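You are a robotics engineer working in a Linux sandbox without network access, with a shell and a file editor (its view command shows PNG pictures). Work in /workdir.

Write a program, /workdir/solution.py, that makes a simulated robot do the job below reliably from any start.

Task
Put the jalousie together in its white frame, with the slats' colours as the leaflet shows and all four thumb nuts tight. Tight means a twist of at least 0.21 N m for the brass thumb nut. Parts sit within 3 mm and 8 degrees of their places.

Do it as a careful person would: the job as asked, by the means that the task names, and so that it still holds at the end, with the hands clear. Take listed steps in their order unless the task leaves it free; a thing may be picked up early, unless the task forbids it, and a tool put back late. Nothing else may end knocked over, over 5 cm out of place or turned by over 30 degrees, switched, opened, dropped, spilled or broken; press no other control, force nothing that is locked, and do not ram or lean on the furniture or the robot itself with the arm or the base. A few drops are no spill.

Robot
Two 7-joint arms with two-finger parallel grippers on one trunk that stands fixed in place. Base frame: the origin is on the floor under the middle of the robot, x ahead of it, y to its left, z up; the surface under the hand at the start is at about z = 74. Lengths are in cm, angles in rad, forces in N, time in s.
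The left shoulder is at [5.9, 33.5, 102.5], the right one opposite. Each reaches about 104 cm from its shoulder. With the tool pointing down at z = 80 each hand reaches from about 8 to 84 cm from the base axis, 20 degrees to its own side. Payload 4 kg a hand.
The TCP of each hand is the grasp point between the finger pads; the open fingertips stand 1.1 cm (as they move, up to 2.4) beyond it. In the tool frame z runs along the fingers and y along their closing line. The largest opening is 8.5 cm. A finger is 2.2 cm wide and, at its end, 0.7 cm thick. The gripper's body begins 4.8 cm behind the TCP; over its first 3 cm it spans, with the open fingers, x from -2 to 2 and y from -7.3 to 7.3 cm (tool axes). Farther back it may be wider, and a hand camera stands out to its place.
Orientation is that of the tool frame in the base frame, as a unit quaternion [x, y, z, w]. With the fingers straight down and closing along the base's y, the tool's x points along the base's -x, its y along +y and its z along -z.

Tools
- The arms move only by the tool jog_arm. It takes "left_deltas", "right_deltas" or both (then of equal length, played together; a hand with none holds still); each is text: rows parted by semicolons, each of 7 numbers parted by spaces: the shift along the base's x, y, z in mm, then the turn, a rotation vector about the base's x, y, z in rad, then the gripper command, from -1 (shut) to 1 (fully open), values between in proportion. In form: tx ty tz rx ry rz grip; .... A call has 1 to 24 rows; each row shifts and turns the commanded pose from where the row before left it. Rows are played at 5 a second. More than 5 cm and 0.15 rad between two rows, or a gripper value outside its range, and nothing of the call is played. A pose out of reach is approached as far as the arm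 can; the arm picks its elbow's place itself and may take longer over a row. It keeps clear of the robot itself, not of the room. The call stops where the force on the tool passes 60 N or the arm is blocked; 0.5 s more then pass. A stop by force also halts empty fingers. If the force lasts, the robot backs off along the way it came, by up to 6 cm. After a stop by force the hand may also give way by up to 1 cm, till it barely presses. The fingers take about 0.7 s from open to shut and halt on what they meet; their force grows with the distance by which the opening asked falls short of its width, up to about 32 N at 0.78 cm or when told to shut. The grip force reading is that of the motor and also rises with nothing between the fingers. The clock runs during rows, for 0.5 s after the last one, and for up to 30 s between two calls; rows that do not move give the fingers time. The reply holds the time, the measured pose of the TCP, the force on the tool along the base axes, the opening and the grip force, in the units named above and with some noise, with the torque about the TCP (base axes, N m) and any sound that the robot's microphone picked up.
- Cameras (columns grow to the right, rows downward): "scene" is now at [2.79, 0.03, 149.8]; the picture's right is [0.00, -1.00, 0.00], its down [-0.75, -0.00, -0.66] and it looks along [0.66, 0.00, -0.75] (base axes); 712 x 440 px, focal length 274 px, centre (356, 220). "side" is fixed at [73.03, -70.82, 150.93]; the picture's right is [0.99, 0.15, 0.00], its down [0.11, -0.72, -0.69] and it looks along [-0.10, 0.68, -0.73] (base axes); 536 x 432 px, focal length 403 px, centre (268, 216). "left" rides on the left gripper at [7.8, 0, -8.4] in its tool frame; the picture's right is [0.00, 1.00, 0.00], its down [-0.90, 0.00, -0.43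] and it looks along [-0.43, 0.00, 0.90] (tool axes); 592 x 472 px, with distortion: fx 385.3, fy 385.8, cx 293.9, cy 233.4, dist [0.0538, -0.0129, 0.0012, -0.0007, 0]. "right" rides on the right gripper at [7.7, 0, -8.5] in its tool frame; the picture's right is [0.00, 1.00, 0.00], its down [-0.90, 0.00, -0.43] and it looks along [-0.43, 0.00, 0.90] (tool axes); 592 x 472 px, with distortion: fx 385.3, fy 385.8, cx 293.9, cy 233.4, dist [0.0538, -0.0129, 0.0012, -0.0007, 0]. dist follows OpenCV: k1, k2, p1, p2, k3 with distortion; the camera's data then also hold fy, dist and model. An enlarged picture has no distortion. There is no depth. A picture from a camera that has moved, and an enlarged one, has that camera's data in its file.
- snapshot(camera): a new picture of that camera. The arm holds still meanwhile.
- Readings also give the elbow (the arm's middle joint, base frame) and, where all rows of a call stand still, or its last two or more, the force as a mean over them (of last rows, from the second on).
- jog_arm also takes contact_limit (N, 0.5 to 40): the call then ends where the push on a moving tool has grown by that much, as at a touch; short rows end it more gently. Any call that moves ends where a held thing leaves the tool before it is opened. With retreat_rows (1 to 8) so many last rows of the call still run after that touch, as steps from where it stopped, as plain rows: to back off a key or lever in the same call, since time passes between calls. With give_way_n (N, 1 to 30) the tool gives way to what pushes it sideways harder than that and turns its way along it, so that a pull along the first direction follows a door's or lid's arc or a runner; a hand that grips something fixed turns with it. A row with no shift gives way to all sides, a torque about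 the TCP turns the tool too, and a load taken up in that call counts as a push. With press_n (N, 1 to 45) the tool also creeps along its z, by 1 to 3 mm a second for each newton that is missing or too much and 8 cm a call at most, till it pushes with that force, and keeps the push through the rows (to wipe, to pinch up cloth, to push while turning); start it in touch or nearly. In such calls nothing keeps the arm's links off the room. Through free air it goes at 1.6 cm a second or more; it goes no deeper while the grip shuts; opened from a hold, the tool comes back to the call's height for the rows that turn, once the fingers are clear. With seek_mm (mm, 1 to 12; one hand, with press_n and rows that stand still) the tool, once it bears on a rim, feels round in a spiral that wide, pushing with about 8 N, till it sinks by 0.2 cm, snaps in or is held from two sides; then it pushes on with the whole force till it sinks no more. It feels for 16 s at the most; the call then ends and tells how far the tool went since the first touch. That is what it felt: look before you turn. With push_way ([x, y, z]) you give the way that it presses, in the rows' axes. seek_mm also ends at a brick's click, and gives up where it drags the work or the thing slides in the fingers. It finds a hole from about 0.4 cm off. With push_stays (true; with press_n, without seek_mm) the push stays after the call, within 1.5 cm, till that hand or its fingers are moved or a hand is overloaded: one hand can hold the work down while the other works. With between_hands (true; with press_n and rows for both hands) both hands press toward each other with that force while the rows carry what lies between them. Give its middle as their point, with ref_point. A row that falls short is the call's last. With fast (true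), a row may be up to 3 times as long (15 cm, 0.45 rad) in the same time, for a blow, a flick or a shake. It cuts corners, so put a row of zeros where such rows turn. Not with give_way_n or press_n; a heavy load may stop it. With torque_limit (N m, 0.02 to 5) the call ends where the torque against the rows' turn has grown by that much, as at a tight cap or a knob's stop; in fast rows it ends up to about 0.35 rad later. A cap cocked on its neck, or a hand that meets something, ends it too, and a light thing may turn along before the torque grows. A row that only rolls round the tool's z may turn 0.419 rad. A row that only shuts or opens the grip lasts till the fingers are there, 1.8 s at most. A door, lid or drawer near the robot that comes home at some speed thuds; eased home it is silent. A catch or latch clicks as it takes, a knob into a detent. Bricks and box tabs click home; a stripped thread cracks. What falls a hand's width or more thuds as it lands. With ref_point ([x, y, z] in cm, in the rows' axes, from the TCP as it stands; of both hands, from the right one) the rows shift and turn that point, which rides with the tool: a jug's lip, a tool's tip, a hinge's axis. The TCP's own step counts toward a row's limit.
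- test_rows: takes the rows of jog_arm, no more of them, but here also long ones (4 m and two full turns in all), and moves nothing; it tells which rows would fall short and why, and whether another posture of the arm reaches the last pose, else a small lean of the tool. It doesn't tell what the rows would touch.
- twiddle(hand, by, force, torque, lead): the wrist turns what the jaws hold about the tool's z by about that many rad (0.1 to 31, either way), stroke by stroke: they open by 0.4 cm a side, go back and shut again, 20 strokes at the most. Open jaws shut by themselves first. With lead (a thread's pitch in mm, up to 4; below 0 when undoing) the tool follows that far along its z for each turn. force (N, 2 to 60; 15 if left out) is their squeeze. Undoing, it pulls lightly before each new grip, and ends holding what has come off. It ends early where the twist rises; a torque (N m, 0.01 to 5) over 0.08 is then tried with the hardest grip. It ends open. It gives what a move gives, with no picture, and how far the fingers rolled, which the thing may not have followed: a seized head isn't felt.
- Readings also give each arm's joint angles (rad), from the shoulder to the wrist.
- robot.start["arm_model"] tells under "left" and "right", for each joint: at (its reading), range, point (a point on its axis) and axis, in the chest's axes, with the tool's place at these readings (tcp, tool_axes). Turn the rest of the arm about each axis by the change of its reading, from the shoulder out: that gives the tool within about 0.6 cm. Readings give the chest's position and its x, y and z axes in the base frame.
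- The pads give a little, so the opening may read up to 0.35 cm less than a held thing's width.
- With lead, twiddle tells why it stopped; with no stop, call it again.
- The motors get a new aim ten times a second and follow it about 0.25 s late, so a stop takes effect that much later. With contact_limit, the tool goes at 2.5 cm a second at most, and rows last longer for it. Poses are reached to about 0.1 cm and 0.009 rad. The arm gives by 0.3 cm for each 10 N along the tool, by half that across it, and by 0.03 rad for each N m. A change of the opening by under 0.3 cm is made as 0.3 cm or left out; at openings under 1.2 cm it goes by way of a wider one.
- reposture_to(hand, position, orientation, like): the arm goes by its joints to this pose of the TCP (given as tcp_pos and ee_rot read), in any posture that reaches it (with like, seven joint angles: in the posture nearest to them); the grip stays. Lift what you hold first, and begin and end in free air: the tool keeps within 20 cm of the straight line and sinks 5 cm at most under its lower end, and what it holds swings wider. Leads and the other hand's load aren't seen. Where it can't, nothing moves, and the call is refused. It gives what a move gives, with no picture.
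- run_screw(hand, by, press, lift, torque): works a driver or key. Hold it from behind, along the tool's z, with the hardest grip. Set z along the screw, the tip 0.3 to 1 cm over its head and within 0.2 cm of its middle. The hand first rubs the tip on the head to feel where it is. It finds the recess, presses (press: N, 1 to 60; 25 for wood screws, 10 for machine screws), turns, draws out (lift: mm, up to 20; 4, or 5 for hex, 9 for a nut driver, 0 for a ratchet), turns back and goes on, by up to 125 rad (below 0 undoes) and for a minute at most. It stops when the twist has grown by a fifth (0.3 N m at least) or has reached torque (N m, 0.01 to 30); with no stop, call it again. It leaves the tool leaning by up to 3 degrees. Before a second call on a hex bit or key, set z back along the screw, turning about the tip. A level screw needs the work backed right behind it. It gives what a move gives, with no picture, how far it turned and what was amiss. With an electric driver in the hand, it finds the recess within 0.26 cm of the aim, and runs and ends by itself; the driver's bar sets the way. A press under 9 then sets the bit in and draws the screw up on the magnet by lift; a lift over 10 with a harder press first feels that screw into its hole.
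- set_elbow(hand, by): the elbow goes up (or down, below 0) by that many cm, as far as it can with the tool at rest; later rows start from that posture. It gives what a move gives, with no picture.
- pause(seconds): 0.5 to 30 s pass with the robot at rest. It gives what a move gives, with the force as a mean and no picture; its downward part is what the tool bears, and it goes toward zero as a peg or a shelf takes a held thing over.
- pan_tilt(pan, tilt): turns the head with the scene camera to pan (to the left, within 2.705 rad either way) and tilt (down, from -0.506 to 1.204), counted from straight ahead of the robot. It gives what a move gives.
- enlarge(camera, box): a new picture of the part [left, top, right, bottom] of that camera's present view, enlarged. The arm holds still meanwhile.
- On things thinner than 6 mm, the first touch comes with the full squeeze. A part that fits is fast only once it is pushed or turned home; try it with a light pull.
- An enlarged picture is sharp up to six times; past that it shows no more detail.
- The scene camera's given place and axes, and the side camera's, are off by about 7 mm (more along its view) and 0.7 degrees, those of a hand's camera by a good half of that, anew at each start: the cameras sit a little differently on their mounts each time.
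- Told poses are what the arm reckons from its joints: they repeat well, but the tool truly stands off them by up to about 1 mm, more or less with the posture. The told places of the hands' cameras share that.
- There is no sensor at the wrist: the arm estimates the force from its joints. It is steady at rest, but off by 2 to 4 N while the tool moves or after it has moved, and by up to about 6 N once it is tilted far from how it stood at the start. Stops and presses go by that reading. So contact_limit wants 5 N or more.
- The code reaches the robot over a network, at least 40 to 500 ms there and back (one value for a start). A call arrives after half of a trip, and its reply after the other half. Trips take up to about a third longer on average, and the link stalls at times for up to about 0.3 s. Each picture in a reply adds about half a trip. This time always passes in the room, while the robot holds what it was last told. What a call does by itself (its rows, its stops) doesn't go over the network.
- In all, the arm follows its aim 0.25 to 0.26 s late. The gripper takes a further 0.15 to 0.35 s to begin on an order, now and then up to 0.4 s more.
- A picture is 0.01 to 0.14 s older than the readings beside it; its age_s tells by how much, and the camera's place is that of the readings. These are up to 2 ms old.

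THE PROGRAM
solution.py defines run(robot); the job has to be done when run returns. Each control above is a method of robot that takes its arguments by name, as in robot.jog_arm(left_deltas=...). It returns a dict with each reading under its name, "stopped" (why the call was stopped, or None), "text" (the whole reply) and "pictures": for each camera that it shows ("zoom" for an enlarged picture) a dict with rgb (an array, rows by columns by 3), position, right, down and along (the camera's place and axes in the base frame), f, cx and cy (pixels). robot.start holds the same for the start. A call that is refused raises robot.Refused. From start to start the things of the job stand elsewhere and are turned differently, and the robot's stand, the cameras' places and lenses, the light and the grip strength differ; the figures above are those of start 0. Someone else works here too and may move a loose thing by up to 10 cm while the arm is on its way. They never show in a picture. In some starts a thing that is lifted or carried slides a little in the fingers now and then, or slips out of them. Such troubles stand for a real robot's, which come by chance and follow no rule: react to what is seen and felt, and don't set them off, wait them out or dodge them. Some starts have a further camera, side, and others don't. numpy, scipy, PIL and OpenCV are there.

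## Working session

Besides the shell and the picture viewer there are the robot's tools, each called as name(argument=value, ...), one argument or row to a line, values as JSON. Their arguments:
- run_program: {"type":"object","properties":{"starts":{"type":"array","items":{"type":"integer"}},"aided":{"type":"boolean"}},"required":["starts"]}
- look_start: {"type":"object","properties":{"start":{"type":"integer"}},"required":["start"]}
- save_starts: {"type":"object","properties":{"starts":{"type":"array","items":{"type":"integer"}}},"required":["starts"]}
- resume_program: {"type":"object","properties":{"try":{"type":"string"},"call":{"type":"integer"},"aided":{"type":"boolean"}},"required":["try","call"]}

Start 0 reads:
time_s: 0.0
left_tcp_pos: [48.56, 24.35, 107.61]
left_ee_rot: [0.001, 1.0, 0.0, 0.0]
left_ft_force: [0.0, 0.0, 0.0]
left_torque: [0.0, 0.0, 0.0]
left_finger_gap: 8.53
left_gripper_force: 0.0
left_joint angles: [-0.115, 0.332, -0.45, 1.395, 0.143, 1.449, 2.812]
left_elbow: [19.29, 35.09, 142.3]
right_tcp_pos: [52.25, -14.92, 102.93]
right_ee_rot: [0.0, 1.0, 0.0, 0.0]
right_ft_force: [0.0, 0.0, 0.0]
right_torque: [0.0, 0.0, 0.0]
right_finger_gap: 8.53
right_gripper_force: 0.0
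right_joint angles: [-0.009, 0.548, -0.663, 1.29, 0.33, 1.414, 2.508]
right_elbow: [27.61, -33.89, 138.6]
chest position: [0.0, -0.01, 102.48]
chest axes: [[1.0, 0.0, 0.0], [0.0, 1.0, 0.0], [0.0, 0.0, 1.0]]
head pan, tilt: [0.003, 0.845]
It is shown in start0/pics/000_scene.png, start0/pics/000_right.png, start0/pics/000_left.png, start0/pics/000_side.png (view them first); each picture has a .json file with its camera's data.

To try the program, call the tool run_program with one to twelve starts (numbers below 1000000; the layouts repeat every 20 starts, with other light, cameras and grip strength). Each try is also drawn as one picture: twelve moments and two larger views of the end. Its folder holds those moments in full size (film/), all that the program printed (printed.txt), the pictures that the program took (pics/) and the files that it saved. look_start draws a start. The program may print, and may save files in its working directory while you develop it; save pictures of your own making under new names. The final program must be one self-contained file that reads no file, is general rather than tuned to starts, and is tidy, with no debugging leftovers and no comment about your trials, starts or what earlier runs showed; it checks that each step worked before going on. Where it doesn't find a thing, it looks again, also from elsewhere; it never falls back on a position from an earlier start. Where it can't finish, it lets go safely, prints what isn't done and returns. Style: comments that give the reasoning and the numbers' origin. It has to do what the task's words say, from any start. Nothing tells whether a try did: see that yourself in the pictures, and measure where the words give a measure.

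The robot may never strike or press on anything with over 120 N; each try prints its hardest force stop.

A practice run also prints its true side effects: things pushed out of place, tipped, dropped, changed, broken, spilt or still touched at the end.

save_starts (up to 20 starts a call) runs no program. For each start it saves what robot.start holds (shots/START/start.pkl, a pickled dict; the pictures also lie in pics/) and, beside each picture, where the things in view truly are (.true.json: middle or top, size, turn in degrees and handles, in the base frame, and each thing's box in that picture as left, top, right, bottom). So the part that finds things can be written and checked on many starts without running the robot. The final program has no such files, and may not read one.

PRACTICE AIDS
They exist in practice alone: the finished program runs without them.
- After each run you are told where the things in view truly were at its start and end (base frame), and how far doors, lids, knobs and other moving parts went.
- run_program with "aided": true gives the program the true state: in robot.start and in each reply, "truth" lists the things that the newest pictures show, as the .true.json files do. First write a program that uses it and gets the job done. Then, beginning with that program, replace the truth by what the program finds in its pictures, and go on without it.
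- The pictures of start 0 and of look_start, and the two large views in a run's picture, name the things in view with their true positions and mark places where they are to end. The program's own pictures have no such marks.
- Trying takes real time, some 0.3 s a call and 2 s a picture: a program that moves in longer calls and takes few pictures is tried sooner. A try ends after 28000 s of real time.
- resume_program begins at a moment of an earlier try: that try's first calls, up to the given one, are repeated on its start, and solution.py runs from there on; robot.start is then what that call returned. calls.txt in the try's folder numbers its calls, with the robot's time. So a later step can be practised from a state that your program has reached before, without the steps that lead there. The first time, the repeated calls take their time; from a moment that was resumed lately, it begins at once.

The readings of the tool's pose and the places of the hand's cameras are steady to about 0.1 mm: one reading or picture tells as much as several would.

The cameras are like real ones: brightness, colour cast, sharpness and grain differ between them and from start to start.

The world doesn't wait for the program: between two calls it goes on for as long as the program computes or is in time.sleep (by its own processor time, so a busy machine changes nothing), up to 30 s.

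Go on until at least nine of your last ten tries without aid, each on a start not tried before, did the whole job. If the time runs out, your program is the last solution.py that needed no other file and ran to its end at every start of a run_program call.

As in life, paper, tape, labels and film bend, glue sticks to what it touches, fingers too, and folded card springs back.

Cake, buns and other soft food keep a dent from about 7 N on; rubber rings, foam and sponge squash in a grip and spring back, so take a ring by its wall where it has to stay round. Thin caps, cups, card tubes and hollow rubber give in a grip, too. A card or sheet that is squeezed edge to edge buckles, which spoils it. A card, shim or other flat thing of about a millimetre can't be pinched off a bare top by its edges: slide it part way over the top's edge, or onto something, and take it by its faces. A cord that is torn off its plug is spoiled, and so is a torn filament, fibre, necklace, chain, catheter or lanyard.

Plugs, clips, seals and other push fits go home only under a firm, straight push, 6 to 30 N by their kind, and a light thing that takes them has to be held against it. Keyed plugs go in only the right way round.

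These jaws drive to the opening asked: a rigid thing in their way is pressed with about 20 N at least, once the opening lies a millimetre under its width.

```bash
cd /workdir; ls -laR . | head -60; for f in start0/pics/*.json; do echo $f; cat $f; echo; done; nproc; free -g; python3 -V
```

```text
.:
total 16
drwxr-xr-x  4 agent agent 4096 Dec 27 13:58 .
drwxr-xr-x 22 root  root  4096 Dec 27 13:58 ..
drwxr-xr-x  2 agent agent 4096 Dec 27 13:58 pics
drwxr-xr-x  3 agent agent 4096 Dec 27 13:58 start0

./pics:
total 8
drwxr-xr-x 2 agent agent 4096 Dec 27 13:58 .
drwxr-xr-x 4 agent agent 4096 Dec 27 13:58 ..

./start0:
total 12
drwxr-xr-x 3 agent agent 4096 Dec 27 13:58 .
drwxr-xr-x 4 agent agent 4096 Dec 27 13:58 ..
drwxr-xr-x 2 agent agent 4096 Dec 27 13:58 pics

./start0/pics:
total 1640
drwxr-xr-x 2 agent agent   4096 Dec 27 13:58 .
drwxr-xr-x 3 agent agent   4096 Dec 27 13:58 ..
-rw-r--r-- 1 agent agent    273 Jan  1  1970 000_left.json
-rw-r--r-- 1 agent agent 411767 Jan  1  1970 000_left.png
-rw-r--r-- 1 agent agent    272 Jan  1  1970 000_right.json
-rw-r--r-- 1 agent agent 384454 Jan  1  1970 000_right.png
-rw-r--r-- 1 agent agent    190 Jan  1  1970 000_scene.json
-rw-r--r-- 1 agent agent 483875 Jan  1  1970 000_scene.png
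-rw-r--r-- 1 agent agent    196 Jan  1  1970 000_side.json
-rw-r--r-- 1 agent agent 366872 Jan  1  1970 000_side.png
start0/pics/000_left.json
{"position": [40.78, 24.35, 115.96], "right": [0.0032, 1.0, 0.0007], "down": [0.9025, -0.0032, 0.4306], "along": [0.4306, -0.0008, -0.9025], "f": 385.3, "cx": 293.9, "cy": 233.4, "fy": 385.8, "dist": [0.0538, -0.0129, 0.0012, -0.0007, 0], "model": "radial", "age_s": 0.046}
start0/pics/000_right.json
{"position": [44.6, -14.85, 111.4], "right": [0.0019, 1.0, 0.0005], "down": [0.9021, -0.0019, 0.4316], "along": [0.4316, -0.0004, -0.9021], "f": 385.3, "cx": 293.9, "cy": 233.4, "fy": 385.8, "dist": [0.0538, -0.0129, 0.0012, -0.0007, 0], "model": "radial", "age_s": 0.042}
start0/pics/000_scene.json
{"position": [2.79, 0.03, 149.8], "right": [0.0037, -1.0, 0.0], "down": [-0.7474, -0.0028, -0.6644], "along": [0.6644, 0.0025, -0.7474], "f": 274.3, "cx": 356.0, "cy": 220.0, "age_s": 0.037}
start0/pics/000_side.json
{"position": [73.03, -70.82, 150.93], "right": [0.9889, 0.1484, 0.0], "down": [0.1081, -0.7201, -0.6854], "along": [-0.1017, 0.6778, -0.7282], "f": 402.6, "cx": 268.0, "cy": 216.0, "age_s": 0.128}
2
               total        used        free      shared  buff/cache   available
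Mem:               3           0           3           0           0           3
Swap:              0           0           0
Python 3.13.15
```

View /workdir/start0/pics/000_scene.png

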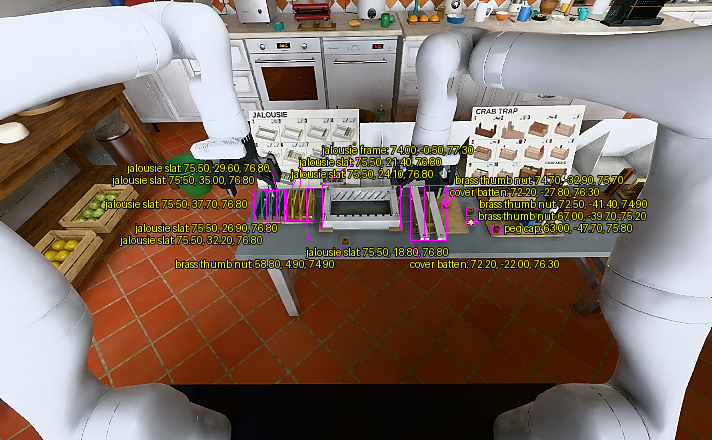

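View /workdir/start0/pics/000_right.png

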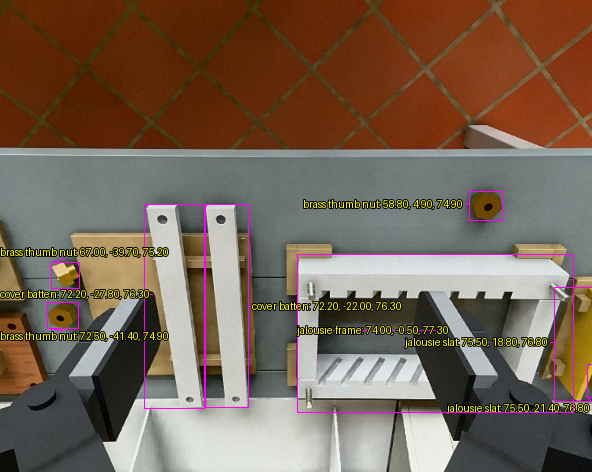

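View /workdir/start0/pics/000_left.png

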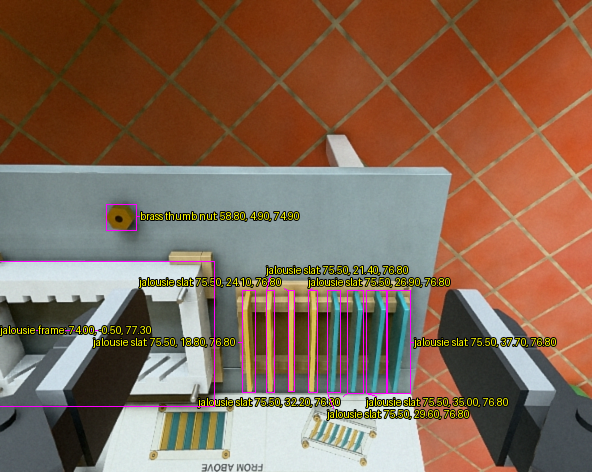

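View /workdir/start0/pics/000_side.png

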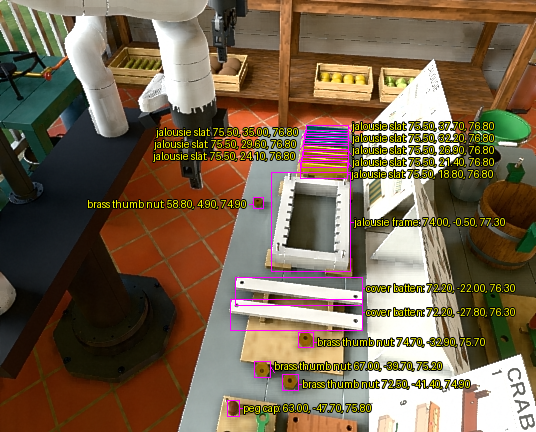

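save_starts(
  starts=[0,1,2,3,4,5,6,7,8,9,10,11,12,13,14,15,16,17,18,19],
)

```text
shots/0: start.pkl, pics/000_scene.true.json, pics/000_right.true.json, pics/000_left.true.json, pics/000_side.true.json
shots/1: start.pkl, pics/000_scene.true.json, pics/000_right.true.json, pics/000_left.true.json, pics/000_side.true.json
shots/2: start.pkl, pics/000_scene.true.json, pics/000_right.true.json, pics/000_left.true.json, pics/000_side.true.json
shots/3: start.pkl, pics/000_scene.true.json, pics/000_right.true.json, pics/000_left.true.json, pics/000_side.true.json
shots/4: start.pkl, pics/000_scene.true.json, pics/000_right.true.json, pics/000_left.true.json, pics/000_side.true.json
shots/5: start.pkl, pics/000_scene.true.json, pics/000_right.true.json, pics/000_left.true.json, pics/000_side.true.json
shots/6: start.pkl, pics/000_scene.true.json, pics/000_right.true.json, pics/000_left.true.json, pics/000_side.true.json
shots/7: start.pkl, pics/000_scene.true.json, pics/000_right.true.json, pics/000_left.true.json, pics/000_side.true.json
shots/8: start.pkl, pics/000_scene.true.json, pics/000_right.true.json, pics/000_left.true.json, pics/000_side.true.json
shots/9: start.pkl, pics/000_scene.true.json, pics/000_right.true.json, pics/000_left.true.json, pics/000_side.true.json
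shots/10: start.pkl, pics/000_scene.true.json, pics/000_right.true.json, pics/000_left.true.json, pics/000_side.true.json
shots/11: start.pkl, pics/000_scene.true.json, pics/000_right.true.json, pics/000_left.true.json, pics/000_side.true.json
shots/12: start.pkl, pics/000_scene.true.json, pics/000_right.true.json, pics/000_left.true.json, pics/000_side.true.json
shots/13: start.pkl, pics/000_scene.true.json, pics/000_right.true.json, pics/000_left.true.json, pics/000_side.true.json
shots/14: start.pkl, pics/000_scene.true.json, pics/000_right.true.json, pics/000_left.true.json, pics/000_side.true.json
shots/15: start.pkl, pics/000_scene.true.json, pics/000_right.true.json, pics/000_left.true.json, pics/000_side.true.json
shots/16: start.pkl, pics/000_scene.true.json, pics/000_right.true.json, pics/000_left.true.json, pics/000_side.true.json
shots/17: start.pkl, pics/000_scene.true.json, pics/000_right.true.json, pics/000_left.true.json, pics/000_side.true.json
shots/18: start.pkl, pics/000_scene.true.json, pics/000_right.true.json, pics/000_left.true.json, pics/000_side.true.json
shots/19: start.pkl, pics/000_scene.true.json, pics/000_right.true.json, pics/000_left.true.json, pics/000_side.true.json
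```

```bash
cd /workdir; ls shots/0 shots/0/pics shots/1/pics; cat shots/0/pics/000_scene.true.json; echo; python3 -c "
import pickle
d=pickle.load(open('shots/0/start.pkl','rb'))
for k,v in d.items():
    if k=='pictures':
        for c,p in v.items(): print(c,{a:(b if a!='rgb' else b.shape) for a,b in p.items()})
    else: print(k,repr(v))
"
```

```text
shots/0:
pics
start.pkl

shots/0/pics:
000_left.json
000_left.png
000_left.true.json
000_right.json
000_right.png
000_right.true.json
000_scene.json
000_scene.png
000_scene.true.json
000_side.json
000_side.png
000_side.true.json

shots/1/pics:
000_left.json
000_left.png
000_left.true.json
000_right.json
000_right.png
000_right.true.json
000_scene.json
000_scene.png
000_scene.true.json
000_side.json
000_side.png
000_side.true.json
{"time_s": 0.0, "things": [{"name": "jalousie slat", "centre": [75.5, 37.7, 76.8], "size": [0.6, 13.2, 4.0], "yaw": -90.0, "tilt": 0, "foot_top_z": [74.8, 78.8], "box": [254, 189, 266, 221]}, {"name": "jalousie slat", "centre": [75.5, 26.9, 76.8], "size": [0.6, 13.2, 4.0], "yaw": -90.0, "tilt": 0, "foot_top_z": [74.8, 78.8], "box": [284, 189, 293, 220]}, {"name": "jalousie slat", "centre": [75.5, 35.0, 76.8], "size": [0.6, 13.2, 4.0], "yaw": -90.0, "tilt": 0, "foot_top_z": [74.8, 78.8], "box": [261, 190, 271, 221]}, {"name": "jalousie slat", "centre": [75.5, 24.1, 76.8], "size": [0.6, 13.2, 4.0], "yaw": -90.0, "tilt": 0, "foot_top_z": [74.8, 78.8], "box": [291, 189, 299, 220]}, {"name": "jalousie slat", "centre": [75.5, 32.2, 76.8], "size": [0.6, 13.2, 4.0], "yaw": -90.0, "tilt": 0, "foot_top_z": [74.8, 78.8], "box": [269, 190, 279, 221]}, {"name": "jalousie slat", "centre": [75.5, 21.4, 76.8], "size": [0.6, 13.2, 4.0], "yaw": -90.0, "tilt": 0, "foot_top_z": [74.8, 78.8], "box": [299, 189, 306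, 220]}, {"name": "jalousie slat", "centre": [75.5, 29.6, 76.8], "size": [0.6, 13.2, 4.0], "yaw": -90.0, "tilt": 0, "foot_top_z": [74.8, 78.8], "box": [276, 189, 286, 221]}, {"name": "jalousie slat", "centre": [75.5, 18.8, 76.8], "size": [0.6, 13.2, 4.0], "yaw": -90.0, "tilt": 0, "foot_top_z": [74.8, 78.8], "box": [306, 188, 313, 220]}, {"name": "cover batten", "centre": [72.2, -22.0, 76.3], "size": [27.4, 2.8, 1.0], "yaw": 0.0, "tilt": 0, "foot_top_z": [75.8, 76.8], "box": [410, 185, 429, 240]}, {"name": "cover batten", "centre": [72.2, -27.8, 76.3], "size": [27.4, 2.8, 1.0], "yaw": 0.0, "tilt": 0, "foot_top_z": [75.8, 76.8], "box": [424, 185, 446, 240]}, {"name": "brass thumb nut", "centre": [58.8, 4.9, 74.9], "size": [2.9, 2.5, 1.8], "yaw": 52.0, "tilt": 0, "foot_top_z": [74.0, 75.8], "box": [341, 237, 349, 245]}, {"name": "brass thumb nut", "centre": [67.0, -39.7, 75.2], "size": [2.9, 2.5, 1.8], "yaw": 26.0, "tilt": 49, "foot_top_z": [73.3, 77.1], "box": [466, 217, 474, 225]}, {"name": "brass thumb nut", "centre": [72.5, -41.4, 74.9], "size": [2.9, 2.5, 1.8], "yaw": -28.0, "tilt": 0, "foot_top_z": [74.0, 75.8], "box": [466, 207, 475, 215]}, {"name": "brass thumb nut", "centre": [74.7, -32.9, 75.7], "size": [2.9, 2.5, 1.8], "yaw": 105.0, "tilt": 0, "foot_top_z": [74.8, 76.6], "box": [442, 202, 451, 209]}, {"name": "jalousie frame", "centre": [74.0, -0.5, 77.3], "size": [27.4, 17.6, 6.6], "yaw": -90.0, "tilt": 0, "foot_top_z": [74.0, 80.6], "box": [322, 185, 400, 229]}, {"name": "peg cap", "centre": [63.0, -47.7, 75.8], "size": [2.1, 2.1, 2.0], "yaw": -90.0, "tilt": 0, "foot_top_z": [74.8, 76.8], "box": [492, 225, 500, 233]}]}
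stopped None
text 'time_s: 0.0\nleft_tcp_pos: [48.56, 24.35, 107.61]\nleft_ee_rot: [0.001, 1.0, 0.0, 0.0]\nleft_ft_force: [0.0, 0.0, 0.0]\nleft_torque: [0.0, 0.0, 0.0]\nleft_finger_gap: 8.53\nleft_gripper_force: 0.0\nleft_joint angles: [-0.115, 0.332, -0.45, 1.395, 0.143, 1.449, 2.812]\nleft_elbow: [19.29, 35.09, 142.3]\nright_tcp_pos: [52.25, -14.92, 102.93]\nright_ee_rot: [0.0, 1.0, 0.0, 0.0]\nright_ft_force: [0.0, 0.0, 0.0]\nright_torque: [0.0, 0.0, 0.0]\nright_finger_gap: 8.53\nright_gripper_force: 0.0\nright_joint angles: [-0.009, 0.548, -0.663, 1.29, 0.33, 1.414, 2.508]\nright_elbow: [27.61, -33.89, 138.6]\nchest position: [0.0, -0.01, 102.48]\nchest axes: [[1.0, 0.0, 0.0], [0.0, 1.0, 0.0], [0.0, 0.0, 1.0]]\nhead pan, tilt: [0.003, 0.845]'
time_s 0.0
left_tcp_pos [48.56, 24.35, 107.61]
left_ee_rot [0.001, 1.0, 0.0, 0.0]
left_ft_force [0.0, 0.0, 0.0]
left_torque [0.0, 0.0, 0.0]
left_finger_gap 8.53
left_gripper_force 0.0
left_joint angles [-0.115, 0.332, -0.45, 1.395, 0.143, 1.449, 2.812]
left_elbow [19.29, 35.09, 142.3]
right_tcp_pos [52.25, -14.92, 102.93]
right_ee_rot [0.0, 1.0, 0.0, 0.0]
right_ft_force [0.0, 0.0, 0.0]
right_torque [0.0, 0.0, 0.0]
right_finger_gap 8.53
right_gripper_force 0.0
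right_joint angles [-0.009, 0.548, -0.663, 1.29, 0.33, 1.414, 2.508]
right_elbow [27.61, -33.89, 138.6]
chest position [0.0, -0.01, 102.48]
chest axes [[1.0, 0.0, 0.0], [0.0, 1.0, 0.0], [0.0, 0.0, 1.0]]
head pan, tilt [0.003, 0.845]
scene {'position': array([2.790e+00, 3.000e-02, 1.498e+02]), 'right': array([ 0.0037, -1.    ,  0.    ]), 'down': array([-0.7474, -0.0028, -0.6644]), 'along': array([ 0.6644,  0.0025, -0.7474]), 'f': 274.3, 'cx': 356.0, 'cy': 220.0, 'age_s': 0.037, 'rgb': (440, 712, 3)}
right {'position': array([ 44.6 , -14.85, 111.4 ]), 'right': array([1.9e-03, 1.0e+00, 5.0e-04]), 'down': array([ 0.9021, -0.0019,  0.4316]), 'along': array([ 4.316e-01, -4.000e-04, -9.021e-01]), 'f': 385.3, 'cx': 293.9, 'cy': 233.4, 'fy': 385.8, 'dist': array([ 0.0538, -0.0129,  0.0012, -0.0007,  0.    ]), 'model': 'radial', 'age_s': 0.042, 'rgb': (472, 592, 3)}
left {'position': array([ 40.78,  24.35, 115.96]), 'right': array([3.2e-03, 1.0e+00, 7.0e-04]), 'down': array([ 0.9025, -0.0032,  0.4306]), 'along': array([ 4.306e-01, -8.000e-04, -9.025e-01]), 'f': 385.3, 'cx': 293.9, 'cy': 233.4, 'fy': 385.8, 'dist': array([ 0.0538, -0.0129,  0.0012, -0.0007,  0.    ]), 'model': 'radial', 'age_s': 0.046, 'rgb': (472, 592, 3)}
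side {'position': array([ 73.03, -70.82, 150.93]), 'right': array([0.9889, 0.1484, 0.    ]), 'down': array([ 0.1081, -0.7201, -0.6854]), 'along': array([-0.1017,  0.6778, -0.7282]), 'f': 402.6, 'cx': 268.0, 'cy': 216.0, 'age_s': 0.128, 'rgb': (432, 536, 3)}
arm_model {'left': {'at': [-0.11449, 0.33196, -0.45012, 1.39469, 0.14347, 1.44775, 2.81103], 'range': [[-3.05433, 3.05433], [-2.19911, 2.19911], [-3.05433, 3.05433], [0.03491, 2.53073], [-3.05433, 3.05433], [-2.04204, 2.04204], [-3.05433, 3.05433]], 'point': [[6.0, 33.0, -12.84], [5.94, 33.53, 0.0], [12.68, 34.95, 19.89], [19.29, 35.13, 39.87], [38.66, 27.8, 37.39], [48.59, 24.35, 36.08], [48.57, 24.34, 19.34]], 'axis': [[0.0, 0.0, -1.0], [-0.1142, 0.9935, 0.0], [0.3238, 0.0372, 0.9454], [0.3057, 0.9415, -0.1418], [0.9383, -0.3232, -0.1233], [0.3257, 0.9455, 0.0001], [-0.0005, 0.0003, -1.0]], 'slides': [False, False, False, False, False, False, False], 'tcp': [48.57, 24.35, 5.13], 'tool_axes': [[-1.0, 0.0012, 0.0006], [0.0012, 1.0, 0.0003], [-0.0005, 0.0003, -1.0]]}, 'right': {'at': [-0.00838, 0.54716, -0.66323, 1.28927, 0.33039, 1.41302, 2.50821], 'range': [[-3.05433, 3.05433], [-2.19911, 2.19911], [-3.05433, 3.05433], [0.03491, 2.53073], [-3.05433, 3.05433], [-2.04204, 2.04204], [-3.05433, 3.05433]], 'point': [[6.0, -33.0, -12.84], [6.0, -33.54, 0.0], [16.94, -34.27, 17.97], [27.55, -33.85, 36.14], [43.81, -21.16, 33.07], [52.23, -14.95, 31.41], [52.23, -14.93, 14.67]], 'axis': [[0.0, 0.0, 1.0], [0.0083, 1.0, 0.0], [-0.5203, 0.0043, -0.854], [-0.5191, 0.7924, 0.3203], [-0.7959, -0.5848, 0.1567], [-0.5921, 0.8059, -0.0001], [-0.0005, -0.0002, 1.0]], 'slides': [False, False, False, False, False, False, False], 'tcp': [52.24, -14.93, 0.46], 'tool_axes': [[-1.0, -0.0004, -0.0005], [-0.0004, 1.0, 0.0002], [0.0005, 0.0002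, -1.0]]}}
```

```bash
cd /workdir; cat > tools_dump.py <<'E'
import json,glob,pickle,sys
for s in range(20):
    th={}
    cams=[]
    for f in sorted(glob.glob(f'shots/{s}/pics/*.true.json')):
        cams.append(f.split('_')[-1].split('.')[0])
        for t in json.load(open(f))['things']:
            th[(t['name'],tuple(t['centre']))]=t
    d=pickle.load(open(f'shots/{s}/start.pkl','rb'))
    print('==',s,cams,d['left_tcp_pos'],d['right_tcp_pos'],d['chest position'],d['head pan, tilt'])
    sl=sorted([t for t in th.values() if 'slat' in t['name']],key=lambda t:t['centre'][1])
    print('  slats',len(sl),sl[0]['centre'],sl[-1]['centre'],sl[0]['size'],set(t['yaw'] for t in sl),set(t['tilt'] for t in sl))
    for t in sorted(th.values(),key=lambda t:t['name']):
        if 'slat' in t['name']: continue
        print('  ',t['name'],t['centre'],t['size'],t['yaw'],t['tilt'],{k:v for k,v in t.items() if k not in('name','centre','size','yaw','tilt','box','foot_top_z')})
E
python3 tools_dump.py
```

```text
== 0 ['left', 'right', 'scene', 'side'] [48.56, 24.35, 107.61] [52.25, -14.92, 102.93] [0.0, -0.01, 102.48] [0.003, 0.845]
  slats 8 [75.5, 18.8, 76.8] [75.5, 37.7, 76.8] [0.6, 13.2, 4.0] {-90.0} {0}
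   brass thumb nut [58.8, 4.9, 74.9] [2.9, 2.5, 1.8] 52.0 0 {}
   brass thumb nut [67.0, -39.7, 75.2] [2.9, 2.5, 1.8] 26.0 49 {}
   brass thumb nut [72.5, -41.4, 74.9] [2.9, 2.5, 1.8] -28.0 0 {}
   brass thumb nut [74.7, -32.9, 75.7] [2.9, 2.5, 1.8] 105.0 0 {}
   cover batten [72.2, -22.0, 76.3] [27.4, 2.8, 1.0] 0.0 0 {}
   cover batten [72.2, -27.8, 76.3] [27.4, 2.8, 1.0] 0.0 0 {}
   jalousie frame [74.0, -0.5, 77.3] [27.4, 17.6, 6.6] -90.0 0 {}
   peg cap [63.0, -47.7, 75.8] [2.1, 2.1, 2.0] -90.0 0 {}
== 1 ['left', 'right', 'scene', 'side'] [53.87, 25.33, 99.33] [50.53, -19.95, 104.54] [-0.0, 0.01, 102.49] [-0.068, 0.915]
  slats 8 [65.5, 13.8, 76.8] [65.5, 32.7, 76.8] [0.6, 13.2, 4.0] {-90.0} {0}
   brass thumb nut [48.4, -37.4, 74.9] [2.9, 2.5, 1.8] -176.0 0 {}
   brass thumb nut [46.5, -46.4, 74.9] [2.9, 2.5, 1.8] 152.0 0 {}
   brass thumb nut [60.0, -47.4, 74.9] [2.9, 2.5, 1.8] 87.0 0 {}
   brass thumb nut [62.7, -40.2, 75.7] [2.9, 2.5, 1.8] 25.0 0 {}
   cover batten [62.2, -27.0, 76.3] [27.4, 2.8, 1.0] 0.0 0 {}
   cover batten [62.2, -32.8, 76.3] [27.4, 2.8, 1.0] 0.0 0 {}
   jalousie frame [64.0, -5.5, 77.3] [27.4, 17.6, 6.6] -90.0 0 {}
   jalousie leaflet [86.9, 15.7, 87.3] [42.0, 19.3, 26.5] -90.0 0 {}
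== 2 ['left', 'right', 'scene', 'side'] [47.36, 26.67, 108.72] [52.84, -12.63, 99.25] [-0.02, 0.0, 102.47] [-0.028, 0.871]
  slats 8 [70.5, 18.7, 76.8] [70.5, 37.6, 76.8] [0.6, 13.2, 4.0] {-90.0} {0}
   brass thumb nut [79.4, -37.3, 74.9] [2.9, 2.5, 1.8] 38.0 0 {}
   brass thumb nut [52.3, -11.5, 74.9] [2.9, 2.5, 1.8] -174.0 0 {}
   brass thumb nut [64.8, -35.9, 75.7] [2.9, 2.5, 1.8] -118.0 0 {}
   brass thumb nut [66.9, -41.4, 74.9] [2.9, 2.5, 1.8] 179.0 0 {}
   cover batten [67.2, -22.0, 76.3] [27.4, 2.8, 1.0] 0.0 0 {}
   cover batten [67.2, -27.8, 76.3] [27.4, 2.8, 1.0] 0.0 0 {}
   jalousie frame [69.0, -0.5, 77.3] [27.4, 17.6, 6.6] -90.0 0 {}
   peg cap [58.0, -47.7, 75.8] [2.1, 2.1, 2.0] -90.0 0 {}
== 3 ['left', 'right', 'scene', 'side'] [47.83, 25.83, 107.54] [43.49, -14.76, 109.12] [0.02, -0.01, 102.48] [-0.079, 0.864]
  slats 8 [70.5, 13.8, 76.8] [70.5, 32.7, 76.8] [0.6, 13.2, 4.0] {-90.0} {0}
   brass thumb nut [56.0, -7.3, 74.9] [2.9, 2.5, 1.8] -129.0 0 {}
   brass thumb nut [55.4, -13.7, 74.9] [2.9, 2.5, 1.8] -9.0 0 {}
   brass thumb nut [55.2, -18.4, 74.9] [2.9, 2.5, 1.8] -97.0 0 {}
   brass thumb nut [64.2, -47.3, 74.9] [2.9, 2.5, 1.8] -137.0 0 {}
   cover batten [67.2, -27.0, 76.3] [27.4, 2.8, 1.0] 0.0 0 {}
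   cover batten [67.2, -32.8, 76.3] [27.4, 2.8, 1.0] 0.0 0 {}
   jalousie frame [69.0, -5.5, 77.3] [27.4, 17.6, 6.6] -90.0 0 {}
== 4 ['left', 'right', 'scene', 'side'] [47.17, 26.98, 102.63] [43.33, -15.41, 107.98] [-0.0, -0.01, 102.47] [-0.192, 0.92]
  slats 8 [60.5, 13.8, 76.8] [60.5, 32.7, 76.8] [0.6, 13.2, 4.0] {-90.0} {0}
   brass thumb nut [50.3, -46.8, 74.9] [2.9, 2.5, 1.8] 153.0 0 {}
   brass thumb nut [63.7, -45.9, 74.9] [2.9, 2.5, 1.8] -44.0 0 {}
   brass thumb nut [45.7, -6.9, 74.9] [2.9, 2.5, 1.8] 60.0 0 {}
   brass thumb nut [52.6, -41.0, 75.7] [2.9, 2.5, 1.8] 122.0 0 {}
   cover batten [57.2, -27.0, 76.3] [27.4, 2.8, 1.0] 0.0 0 {}
   cover batten [57.2, -32.8, 76.3] [27.4, 2.8, 1.0] 0.0 0 {}
   jalousie frame [59.0, -5.5, 77.3] [27.4, 17.6, 6.6] -90.0 0 {}
   jalousie leaflet [81.9, 15.7, 87.3] [42.0, 19.3, 26.5] -90.0 0 {}
== 5 ['left', 'right', 'scene', 'side'] [53.71, 32.19, 100.12] [44.7, -10.71, 106.32] [-0.0, -0.0, 102.47] [0.037, 0.915]
  slats 8 [65.5, 23.7, 76.8] [65.5, 42.6, 76.8] [0.6, 13.2, 4.0] {-90.0} {0}
   brass thumb nut [48.8, -7.2, 74.9] [2.9, 2.5, 1.8] -31.0 0 {}
   brass thumb nut [46.7, -35.8, 74.9] [2.9, 2.5, 1.8] 78.0 0 {}
   brass thumb nut [52.7, -35.2, 74.9] [2.9, 2.5, 1.8] 134.0 0 {}
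   brass thumb nut [66.2, -30.6, 75.7] [2.9, 2.5, 1.8] -99.0 0 {}
   cover batten [62.2, -17.0, 76.3] [27.4, 2.8, 1.0] 0.0 0 {}
   cover batten [62.2, -22.8, 76.3] [27.4, 2.8, 1.0] 0.0 0 {}
   jalousie frame [64.0, 4.5, 77.3] [27.4, 17.6, 6.6] -90.0 0 {}
   jalousie leaflet [86.9, 25.7, 87.3] [42.0, 19.3, 26.5] -90.0 0 {}
== 6 ['left', 'right', 'scene', 'side'] [49.05, 23.36, 105.1] [43.5, -14.96, 106.64] [0.01, 0.01, 102.47] [-0.084, 0.871]
  slats 8 [70.5, 13.7, 76.8] [70.5, 32.6, 76.8] [0.6, 13.2, 4.0] {-90.0} {0}
   brass thumb nut [51.8, -4.7, 74.9] [2.9, 2.5, 1.8] -158.0 0 {}
   brass thumb nut [69.9, -22.5, 74.9] [2.9, 2.5, 1.8] -76.0 0 {}
   brass thumb nut [62.0, -45.4, 74.9] [2.9, 2.5, 1.8] -107.0 0 {}
   brass thumb nut [55.3, -45.1, 74.9] [2.9, 2.5, 1.8] 78.0 0 {}
   cover batten [67.2, -27.0, 76.3] [27.4, 2.8, 1.0] 0.0 0 {}
   cover batten [67.2, -32.8, 76.3] [27.4, 2.8, 1.0] 0.0 0 {}
   jalousie frame [69.0, -5.5, 77.3] [27.4, 17.6, 6.6] -90.0 0 {}
== 7 ['left', 'right', 'scene', 'side'] [47.17, 27.03, 100.96] [52.68, -13.44, 100.69] [-0.02, 0.0, 102.5] [0.03, 0.871]
  slats 8 [70.5, 18.7, 76.8] [70.5, 37.6, 76.8] [0.6, 13.2, 4.0] {-90.0} {0}
   brass thumb nut [54.4, -14.4, 74.9] [2.9, 2.5, 1.8] -90.0 0 {}
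   brass thumb nut [73.0, -39.6, 74.9] [2.9, 2.5, 1.8] -107.0 3 {}
   brass thumb nut [56.4, -37.5, 74.9] [2.9, 2.5, 1.8] -115.0 3 {}
   brass thumb nut [71.5, -33.2, 75.7] [2.9, 2.5, 1.8] 58.0 0 {}
   cover batten [67.2, -22.0, 76.3] [27.4, 2.8, 1.0] 0.0 0 {}
   cover batten [67.2, -27.8, 76.3] [27.4, 2.8, 1.0] 0.0 0 {}
   jalousie frame [69.0, -0.5, 77.3] [27.4, 17.6, 6.6] -90.0 0 {}
   peg cap [58.0, -47.7, 75.8] [2.1, 2.1, 2.0] -90.0 0 {}
== 8 ['left', 'right', 'scene', 'side'] [47.67, 25.92, 99.86] [44.8, -10.34, 107.2] [-0.0, -0.0, 102.46] [0.134, 0.951]
  slats 8 [60.5, 23.7, 76.8] [60.5, 42.6, 76.8] [0.6, 13.2, 4.0] {-90.0} {0}
   brass thumb nut [45.9, 1.5, 74.9] [2.9, 2.5, 1.8] 158.0 0 {}
   brass thumb nut [42.8, -9.1, 74.9] [2.9, 2.5, 1.8] 6.0 0 {}
   brass thumb nut [60.9, -31.8, 75.7] [2.9, 2.5, 1.8] 66.0 0 {}
   brass thumb nut [66.0, -30.3, 75.7] [2.9, 2.5, 1.8] -61.0 0 {}
   cover batten [57.2, -17.0, 76.3] [27.4, 2.8, 1.0] 0.0 0 {}
   cover batten [57.2, -22.8, 76.3] [27.4, 2.8, 1.0] 0.0 0 {}
   jalousie frame [59.0, 4.5, 77.3] [27.4, 17.6, 6.6] -90.0 0 {}
   jalousie leaflet [81.9, 25.7, 87.3] [42.0, 19.3, 26.5] -90.0 0 {}
== 9 ['left', 'right', 'scene', 'side'] [51.01, 18.89, 102.13] [46.43, -28.25, 105.68] [-0.0, -0.0, 102.47] [-0.087, 0.885]
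  slats 8 [70.5, 8.7, 76.8] [70.5, 27.6, 76.8] [0.6, 13.2, 4.0] {-90.0} {0}
   brass thumb nut [55.4, -50.4, 74.9] [2.9, 2.5, 1.8] 31.0 0 {}
   brass thumb nut [78.3, -52.3, 74.9] [2.9, 2.5, 1.8] -8.0 0 {}
   brass thumb nut [68.4, -51.8, 74.9] [2.9, 2.5, 1.8] -131.0 0 {}
   brass thumb nut [62.1, -43.0, 75.7] [2.9, 2.5, 1.8] -8.0 0 {}
   cover batten [67.2, -32.0, 76.3] [27.4, 2.8, 1.0] 0.0 0 {}
   cover batten [67.2, -37.8, 76.3] [27.4, 2.8, 1.0] 0.0 0 {}
   jalousie frame [69.0, -10.5, 77.3] [27.4, 17.6, 6.6] -90.0 0 {}
   peg cap [58.0, -57.7, 75.8] [2.1, 2.1, 2.0] -90.0 0 {}
== 10 ['left', 'right', 'scene', 'side'] [44.78, 10.5, 104.88] [41.79, -19.2, 109.28] [0.0, 0.0, 102.47] [-0.274, 0.888]
  slats 8 [65.5, 8.7, 76.8] [65.5, 27.6, 76.8] [0.6, 13.2, 4.0] {-90.0} {0}
   brass thumb nut [46.9, -42.9, 74.9] [2.9, 2.5, 1.8] 38.0 0 {}
   brass thumb nut [50.4, -41.7, 75.3] [2.9, 2.5, 1.8] -102.0 90 {}
   brass thumb nut [70.9, -51.8, 74.9] [2.9, 2.5, 1.8] -146.0 0 {}
   brass thumb nut [48.2, -52.7, 74.9] [2.9, 2.5, 1.8] -101.0 0 {}
   cover batten [62.2, -32.0, 76.3] [27.4, 2.8, 1.0] 0.0 0 {}
   cover batten [62.2, -37.8, 76.3] [27.4, 2.8, 1.0] 0.0 0 {}
   jalousie frame [64.0, -10.5, 77.3] [27.4, 17.6, 6.6] -90.0 0 {}
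== 11 ['left', 'right', 'scene', 'side'] [31.51, 56.74, 105.03] [43.66, -14.36, 104.88] [-0.02, 0.0, 102.48] [-0.367, 0.656]
  slats 8 [75.5, 13.7, 76.8] [75.5, 32.6, 76.8] [0.6, 13.2, 4.0] {-90.0} {0}
   brass thumb nut [62.5, -48.3, 74.9] [2.9, 2.5, 1.8] 32.0 0 {}
   brass thumb nut [74.8, -46.7, 74.9] [2.9, 2.5, 1.8] -170.0 0 {}
   brass thumb nut [59.0, -42.9, 74.9] [2.9, 2.5, 1.8] -135.0 0 {}
   brass thumb nut [82.1, -42.6, 75.7] [2.9, 2.5, 1.8] -67.0 0 {}
   cover batten [72.2, -27.0, 76.3] [27.4, 2.8, 1.0] 0.0 0 {}
   cover batten [72.2, -32.8, 76.3] [27.4, 2.8, 1.0] 0.0 0 {}
   jalousie frame [74.0, -5.5, 77.3] [27.4, 17.6, 6.6] -90.0 0 {}
== 12 ['left', 'right', 'scene', 'side'] [33.08, 54.92, 106.15] [49.38, -22.67, 105.38] [-0.0, 0.01, 102.5] [-0.101, 0.763]
  slats 8 [75.5, 8.7, 76.8] [75.5, 27.6, 76.8] [0.6, 13.2, 4.0] {-90.0} {0}
   brass thumb nut [57.7, -42.3, 74.9] [2.9, 2.5, 1.8] -96.0 0 {}
   brass thumb nut [77.5, -52.3, 74.9] [2.9, 2.5, 1.8] -161.0 0 {}
   brass thumb nut [58.7, -47.8, 74.9] [2.9, 2.5, 1.8] -12.0 0 {}
   brass thumb nut [68.7, -51.0, 74.9] [2.9, 2.5, 1.8] -99.0 0 {}
   cover batten [72.2, -32.0, 76.3] [27.4, 2.8, 1.0] 0.0 0 {}
   cover batten [72.2, -37.8, 76.3] [27.4, 2.8, 1.0] 0.0 0 {}
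   jalousie frame [74.0, -10.5, 77.3] [27.4, 17.6, 6.6] -90.0 0 {}
== 13 ['left', 'right', 'scene', 'side'] [48.81, 23.91, 105.0] [43.02, -16.09, 108.37] [-0.01, -0.0, 102.48] [-0.075, 0.883]
  slats 8 [65.5, 13.7, 76.8] [65.5, 32.6, 76.8] [0.6, 13.2, 4.0] {-90.0} {0}
   brass thumb nut [70.0, -47.7, 74.9] [2.9, 2.5, 1.8] 164.0 0 {}
   brass thumb nut [48.1, -41.9, 74.9] [2.9, 2.5, 1.8] 115.0 0 {}
   brass thumb nut [50.5, -20.1, 74.9] [2.9, 2.5, 1.8] 45.0 0 {}
   brass thumb nut [74.2, -41.4, 74.9] [2.9, 2.5, 1.8] -29.0 0 {}
   cover batten [62.2, -27.0, 76.3] [27.4, 2.8, 1.0] 0.0 0 {}
   cover batten [62.2, -32.8, 76.3] [27.4, 2.8, 1.0] 0.0 0 {}
   jalousie frame [64.0, -5.5, 77.3] [27.4, 17.6, 6.6] -90.0 0 {}
   jalousie leaflet [86.9, 15.7, 87.3] [42.0, 19.3, 26.5] -90.0 0 {}
== 14 ['left', 'right', 'scene', 'side'] [44.38, 11.99, 106.63] [43.28, -15.45, 105.9] [0.01, -0.0, 102.49] [-0.106, 0.942]
  slats 8 [60.5, 8.7, 76.8] [60.5, 27.6, 76.8] [0.6, 13.2, 4.0] {-90.0} {0}
   brass thumb nut [56.5, -50.0, 74.9] [2.9, 2.5, 1.8] -133.0 0 {}
   brass thumb nut [48.0, -49.7, 75.2] [2.9, 2.5, 1.8] -37.0 61 {}
   brass thumb nut [44.0, -27.5, 74.9] [2.9, 2.5, 1.8] -93.0 0 {}
   brass thumb nut [51.5, -42.5, 75.7] [2.9, 2.5, 1.8] 89.0 0 {}
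   cover batten [57.2, -32.0, 76.3] [27.4, 2.8, 1.0] 0.0 0 {}
   cover batten [57.2, -37.8, 76.3] [27.4, 2.8, 1.0] 0.0 0 {}
   jalousie frame [59.0, -10.5, 77.3] [27.4, 17.6, 6.6] -90.0 0 {}
   jalousie leaflet [81.9, 10.7, 87.3] [42.0, 19.3, 26.5] -90.0 0 {}
== 15 ['left', 'right', 'scene', 'side'] [42.01, 18.7, 107.84] [44.2, -12.61, 108.29] [0.0, 0.01, 102.48] [-0.19, 0.834]
  slats 8 [70.5, 13.7, 76.8] [70.5, 32.6, 76.8] [0.6, 13.2, 4.0] {-90.0} {0}
   brass thumb nut [52.8, -48.4, 74.9] [2.9, 2.5, 1.8] -157.0 0 {}
   brass thumb nut [73.0, -37.3, 75.7] [2.9, 2.5, 1.8] -88.0 0 {}
   brass thumb nut [53.7, -20.2, 74.9] [2.9, 2.5, 1.8] -57.0 0 {}
   brass thumb nut [65.6, -40.1, 75.7] [2.9, 2.5, 1.8] 110.0 0 {}
   cover batten [67.2, -27.0, 76.3] [27.4, 2.8, 1.0] 0.0 0 {}
   cover batten [67.2, -32.8, 76.3] [27.4, 2.8, 1.0] 0.0 0 {}
   jalousie frame [69.0, -5.5, 77.3] [27.4, 17.6, 6.6] -90.0 0 {}
== 16 ['left', 'right', 'scene', 'side'] [41.72, 19.3, 107.42] [48.31, -24.94, 103.01] [0.01, -0.01, 102.46] [-0.01, 0.941]
  slats 8 [65.5, 13.7, 76.8] [65.5, 32.6, 76.8] [0.6, 13.2, 4.0] {-90.0} {0}
   brass thumb nut [48.4, -44.5, 74.9] [2.9, 2.5, 1.8] -97.0 0 {}
   brass thumb nut [49.8, -16.3, 74.9] [2.9, 2.5, 1.8] -95.0 0 {}
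   brass thumb nut [61.2, -39.4, 75.7] [2.9, 2.5, 1.8] -143.0 0 {}
   brass thumb nut [54.0, -39.0, 75.7] [2.9, 2.5, 1.8] 98.0 0 {}
   cover batten [62.2, -27.0, 76.3] [27.4, 2.8, 1.0] 0.0 0 {}
   cover batten [62.2, -32.8, 76.3] [27.4, 2.8, 1.0] 0.0 0 {}
   jalousie frame [64.0, -5.5, 77.3] [27.4, 17.6, 6.6] -90.0 0 {}
   peg cap [53.0, -52.7, 75.8] [2.1, 2.1, 2.0] -90.0 0 {}
== 17 ['left', 'right', 'scene', 'side'] [48.55, 24.35, 105.1] [43.16, -16.02, 105.37] [-0.01, 0.01, 102.47] [0.009, 0.775]
  slats 8 [70.5, 18.8, 76.8] [70.5, 37.7, 76.8] [0.6, 13.2, 4.0] {-90.0} {0}
   brass thumb nut [65.7, -42.7, 74.9] [2.9, 2.5, 1.8] -118.0 0 {}
   brass thumb nut [53.8, -10.8, 74.9] [2.9, 2.5, 1.8] -143.0 0 {}
   brass thumb nut [72.4, -43.1, 74.9] [2.9, 2.5, 1.8] -88.0 0 {}
   brass thumb nut [66.6, -34.5, 75.7] [2.9, 2.5, 1.8] -44.0 0 {}
   cover batten [67.2, -22.0, 76.3] [27.4, 2.8, 1.0] 0.0 0 {}
   cover batten [67.2, -27.8, 76.3] [27.4, 2.8, 1.0] 0.0 0 {}
   jalousie frame [69.0, -0.5, 77.3] [27.4, 17.6, 6.6] -90.0 0 {}
== 18 ['left', 'right', 'scene', 'side'] [41.94, 18.88, 108.11] [48.72, -24.08, 105.07] [0.0, -0.01, 102.48] [-0.023, 0.881]
  slats 8 [70.5, 13.7, 76.8] [70.5, 32.6, 76.8] [0.6, 13.2, 4.0] {-90.0} {0}
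   brass thumb nut [55.0, -7.2, 74.9] [2.9, 2.5, 1.8] 137.0 0 {}
   brass thumb nut [54.1, -22.0, 74.9] [2.9, 2.5, 1.8] -19.0 0 {}
   brass thumb nut [67.1, -39.4, 75.7] [2.9, 2.5, 1.8] -100.0 0 {}
   brass thumb nut [72.7, -47.6, 74.9] [2.9, 2.5, 1.8] 42.0 0 {}
   cover batten [67.2, -27.0, 76.3] [27.4, 2.8, 1.0] 0.0 0 {}
   cover batten [67.2, -32.8, 76.3] [27.4, 2.8, 1.0] 0.0 0 {}
   jalousie frame [69.0, -5.5, 77.3] [27.4, 17.6, 6.6] -90.0 0 {}
   peg cap [58.0, -52.7, 75.8] [2.1, 2.1, 2.0] -90.0 0 {}
== 19 ['left', 'right', 'scene', 'side'] [48.62, 24.3, 107.05] [47.42, -26.55, 106.11] [-0.02, 0.01, 102.48] [-0.108, 0.96]
  slats 8 [55.5, 13.7, 76.8] [55.5, 32.6, 76.8] [0.6, 13.2, 4.0] {-90.0} {0}
   brass thumb nut [41.4, -13.3, 74.9] [2.9, 2.5, 1.8] 68.0 0 {}
   brass thumb nut [38.0, -40.1, 74.9] [2.9, 2.5, 1.8] -175.0 0 {}
   brass thumb nut [47.9, -42.8, 75.7] [2.9, 2.5, 1.8] 135.0 0 {}
   brass thumb nut [55.8, -37.6, 75.7] [2.9, 2.5, 1.8] -37.0 0 {}
   cover batten [52.2, -27.0, 76.3] [27.4, 2.8, 1.0] 0.0 0 {}
   cover batten [52.2, -32.8, 76.3] [27.4, 2.8, 1.0] 0.0 0 {}
   jalousie frame [54.0, -5.5, 77.3] [27.4, 17.6, 6.6] -90.0 0 {}
   jalousie leaflet [76.9, 15.7, 87.3] [42.0, 19.3, 26.5] -90.0 0 {}
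```

```bash
cd /workdir; mkdir -p view; python3 -c "
from PIL import Image
import numpy as np
for k in range(2):
    W=Image.new('RGB',(3*640,4*330))
    for i in range(10):
        s=k*10+i
        im=Image.open(f'shots/{s}/pics/000_scene.png').crop((196,100,516,265)).resize((640,330),Image.LANCZOS)
        W.paste(im,((i%3)*640,(i//3)*330))
    W.save(f'view/scenes{k}.png')
"
```

```text
(no output)
```

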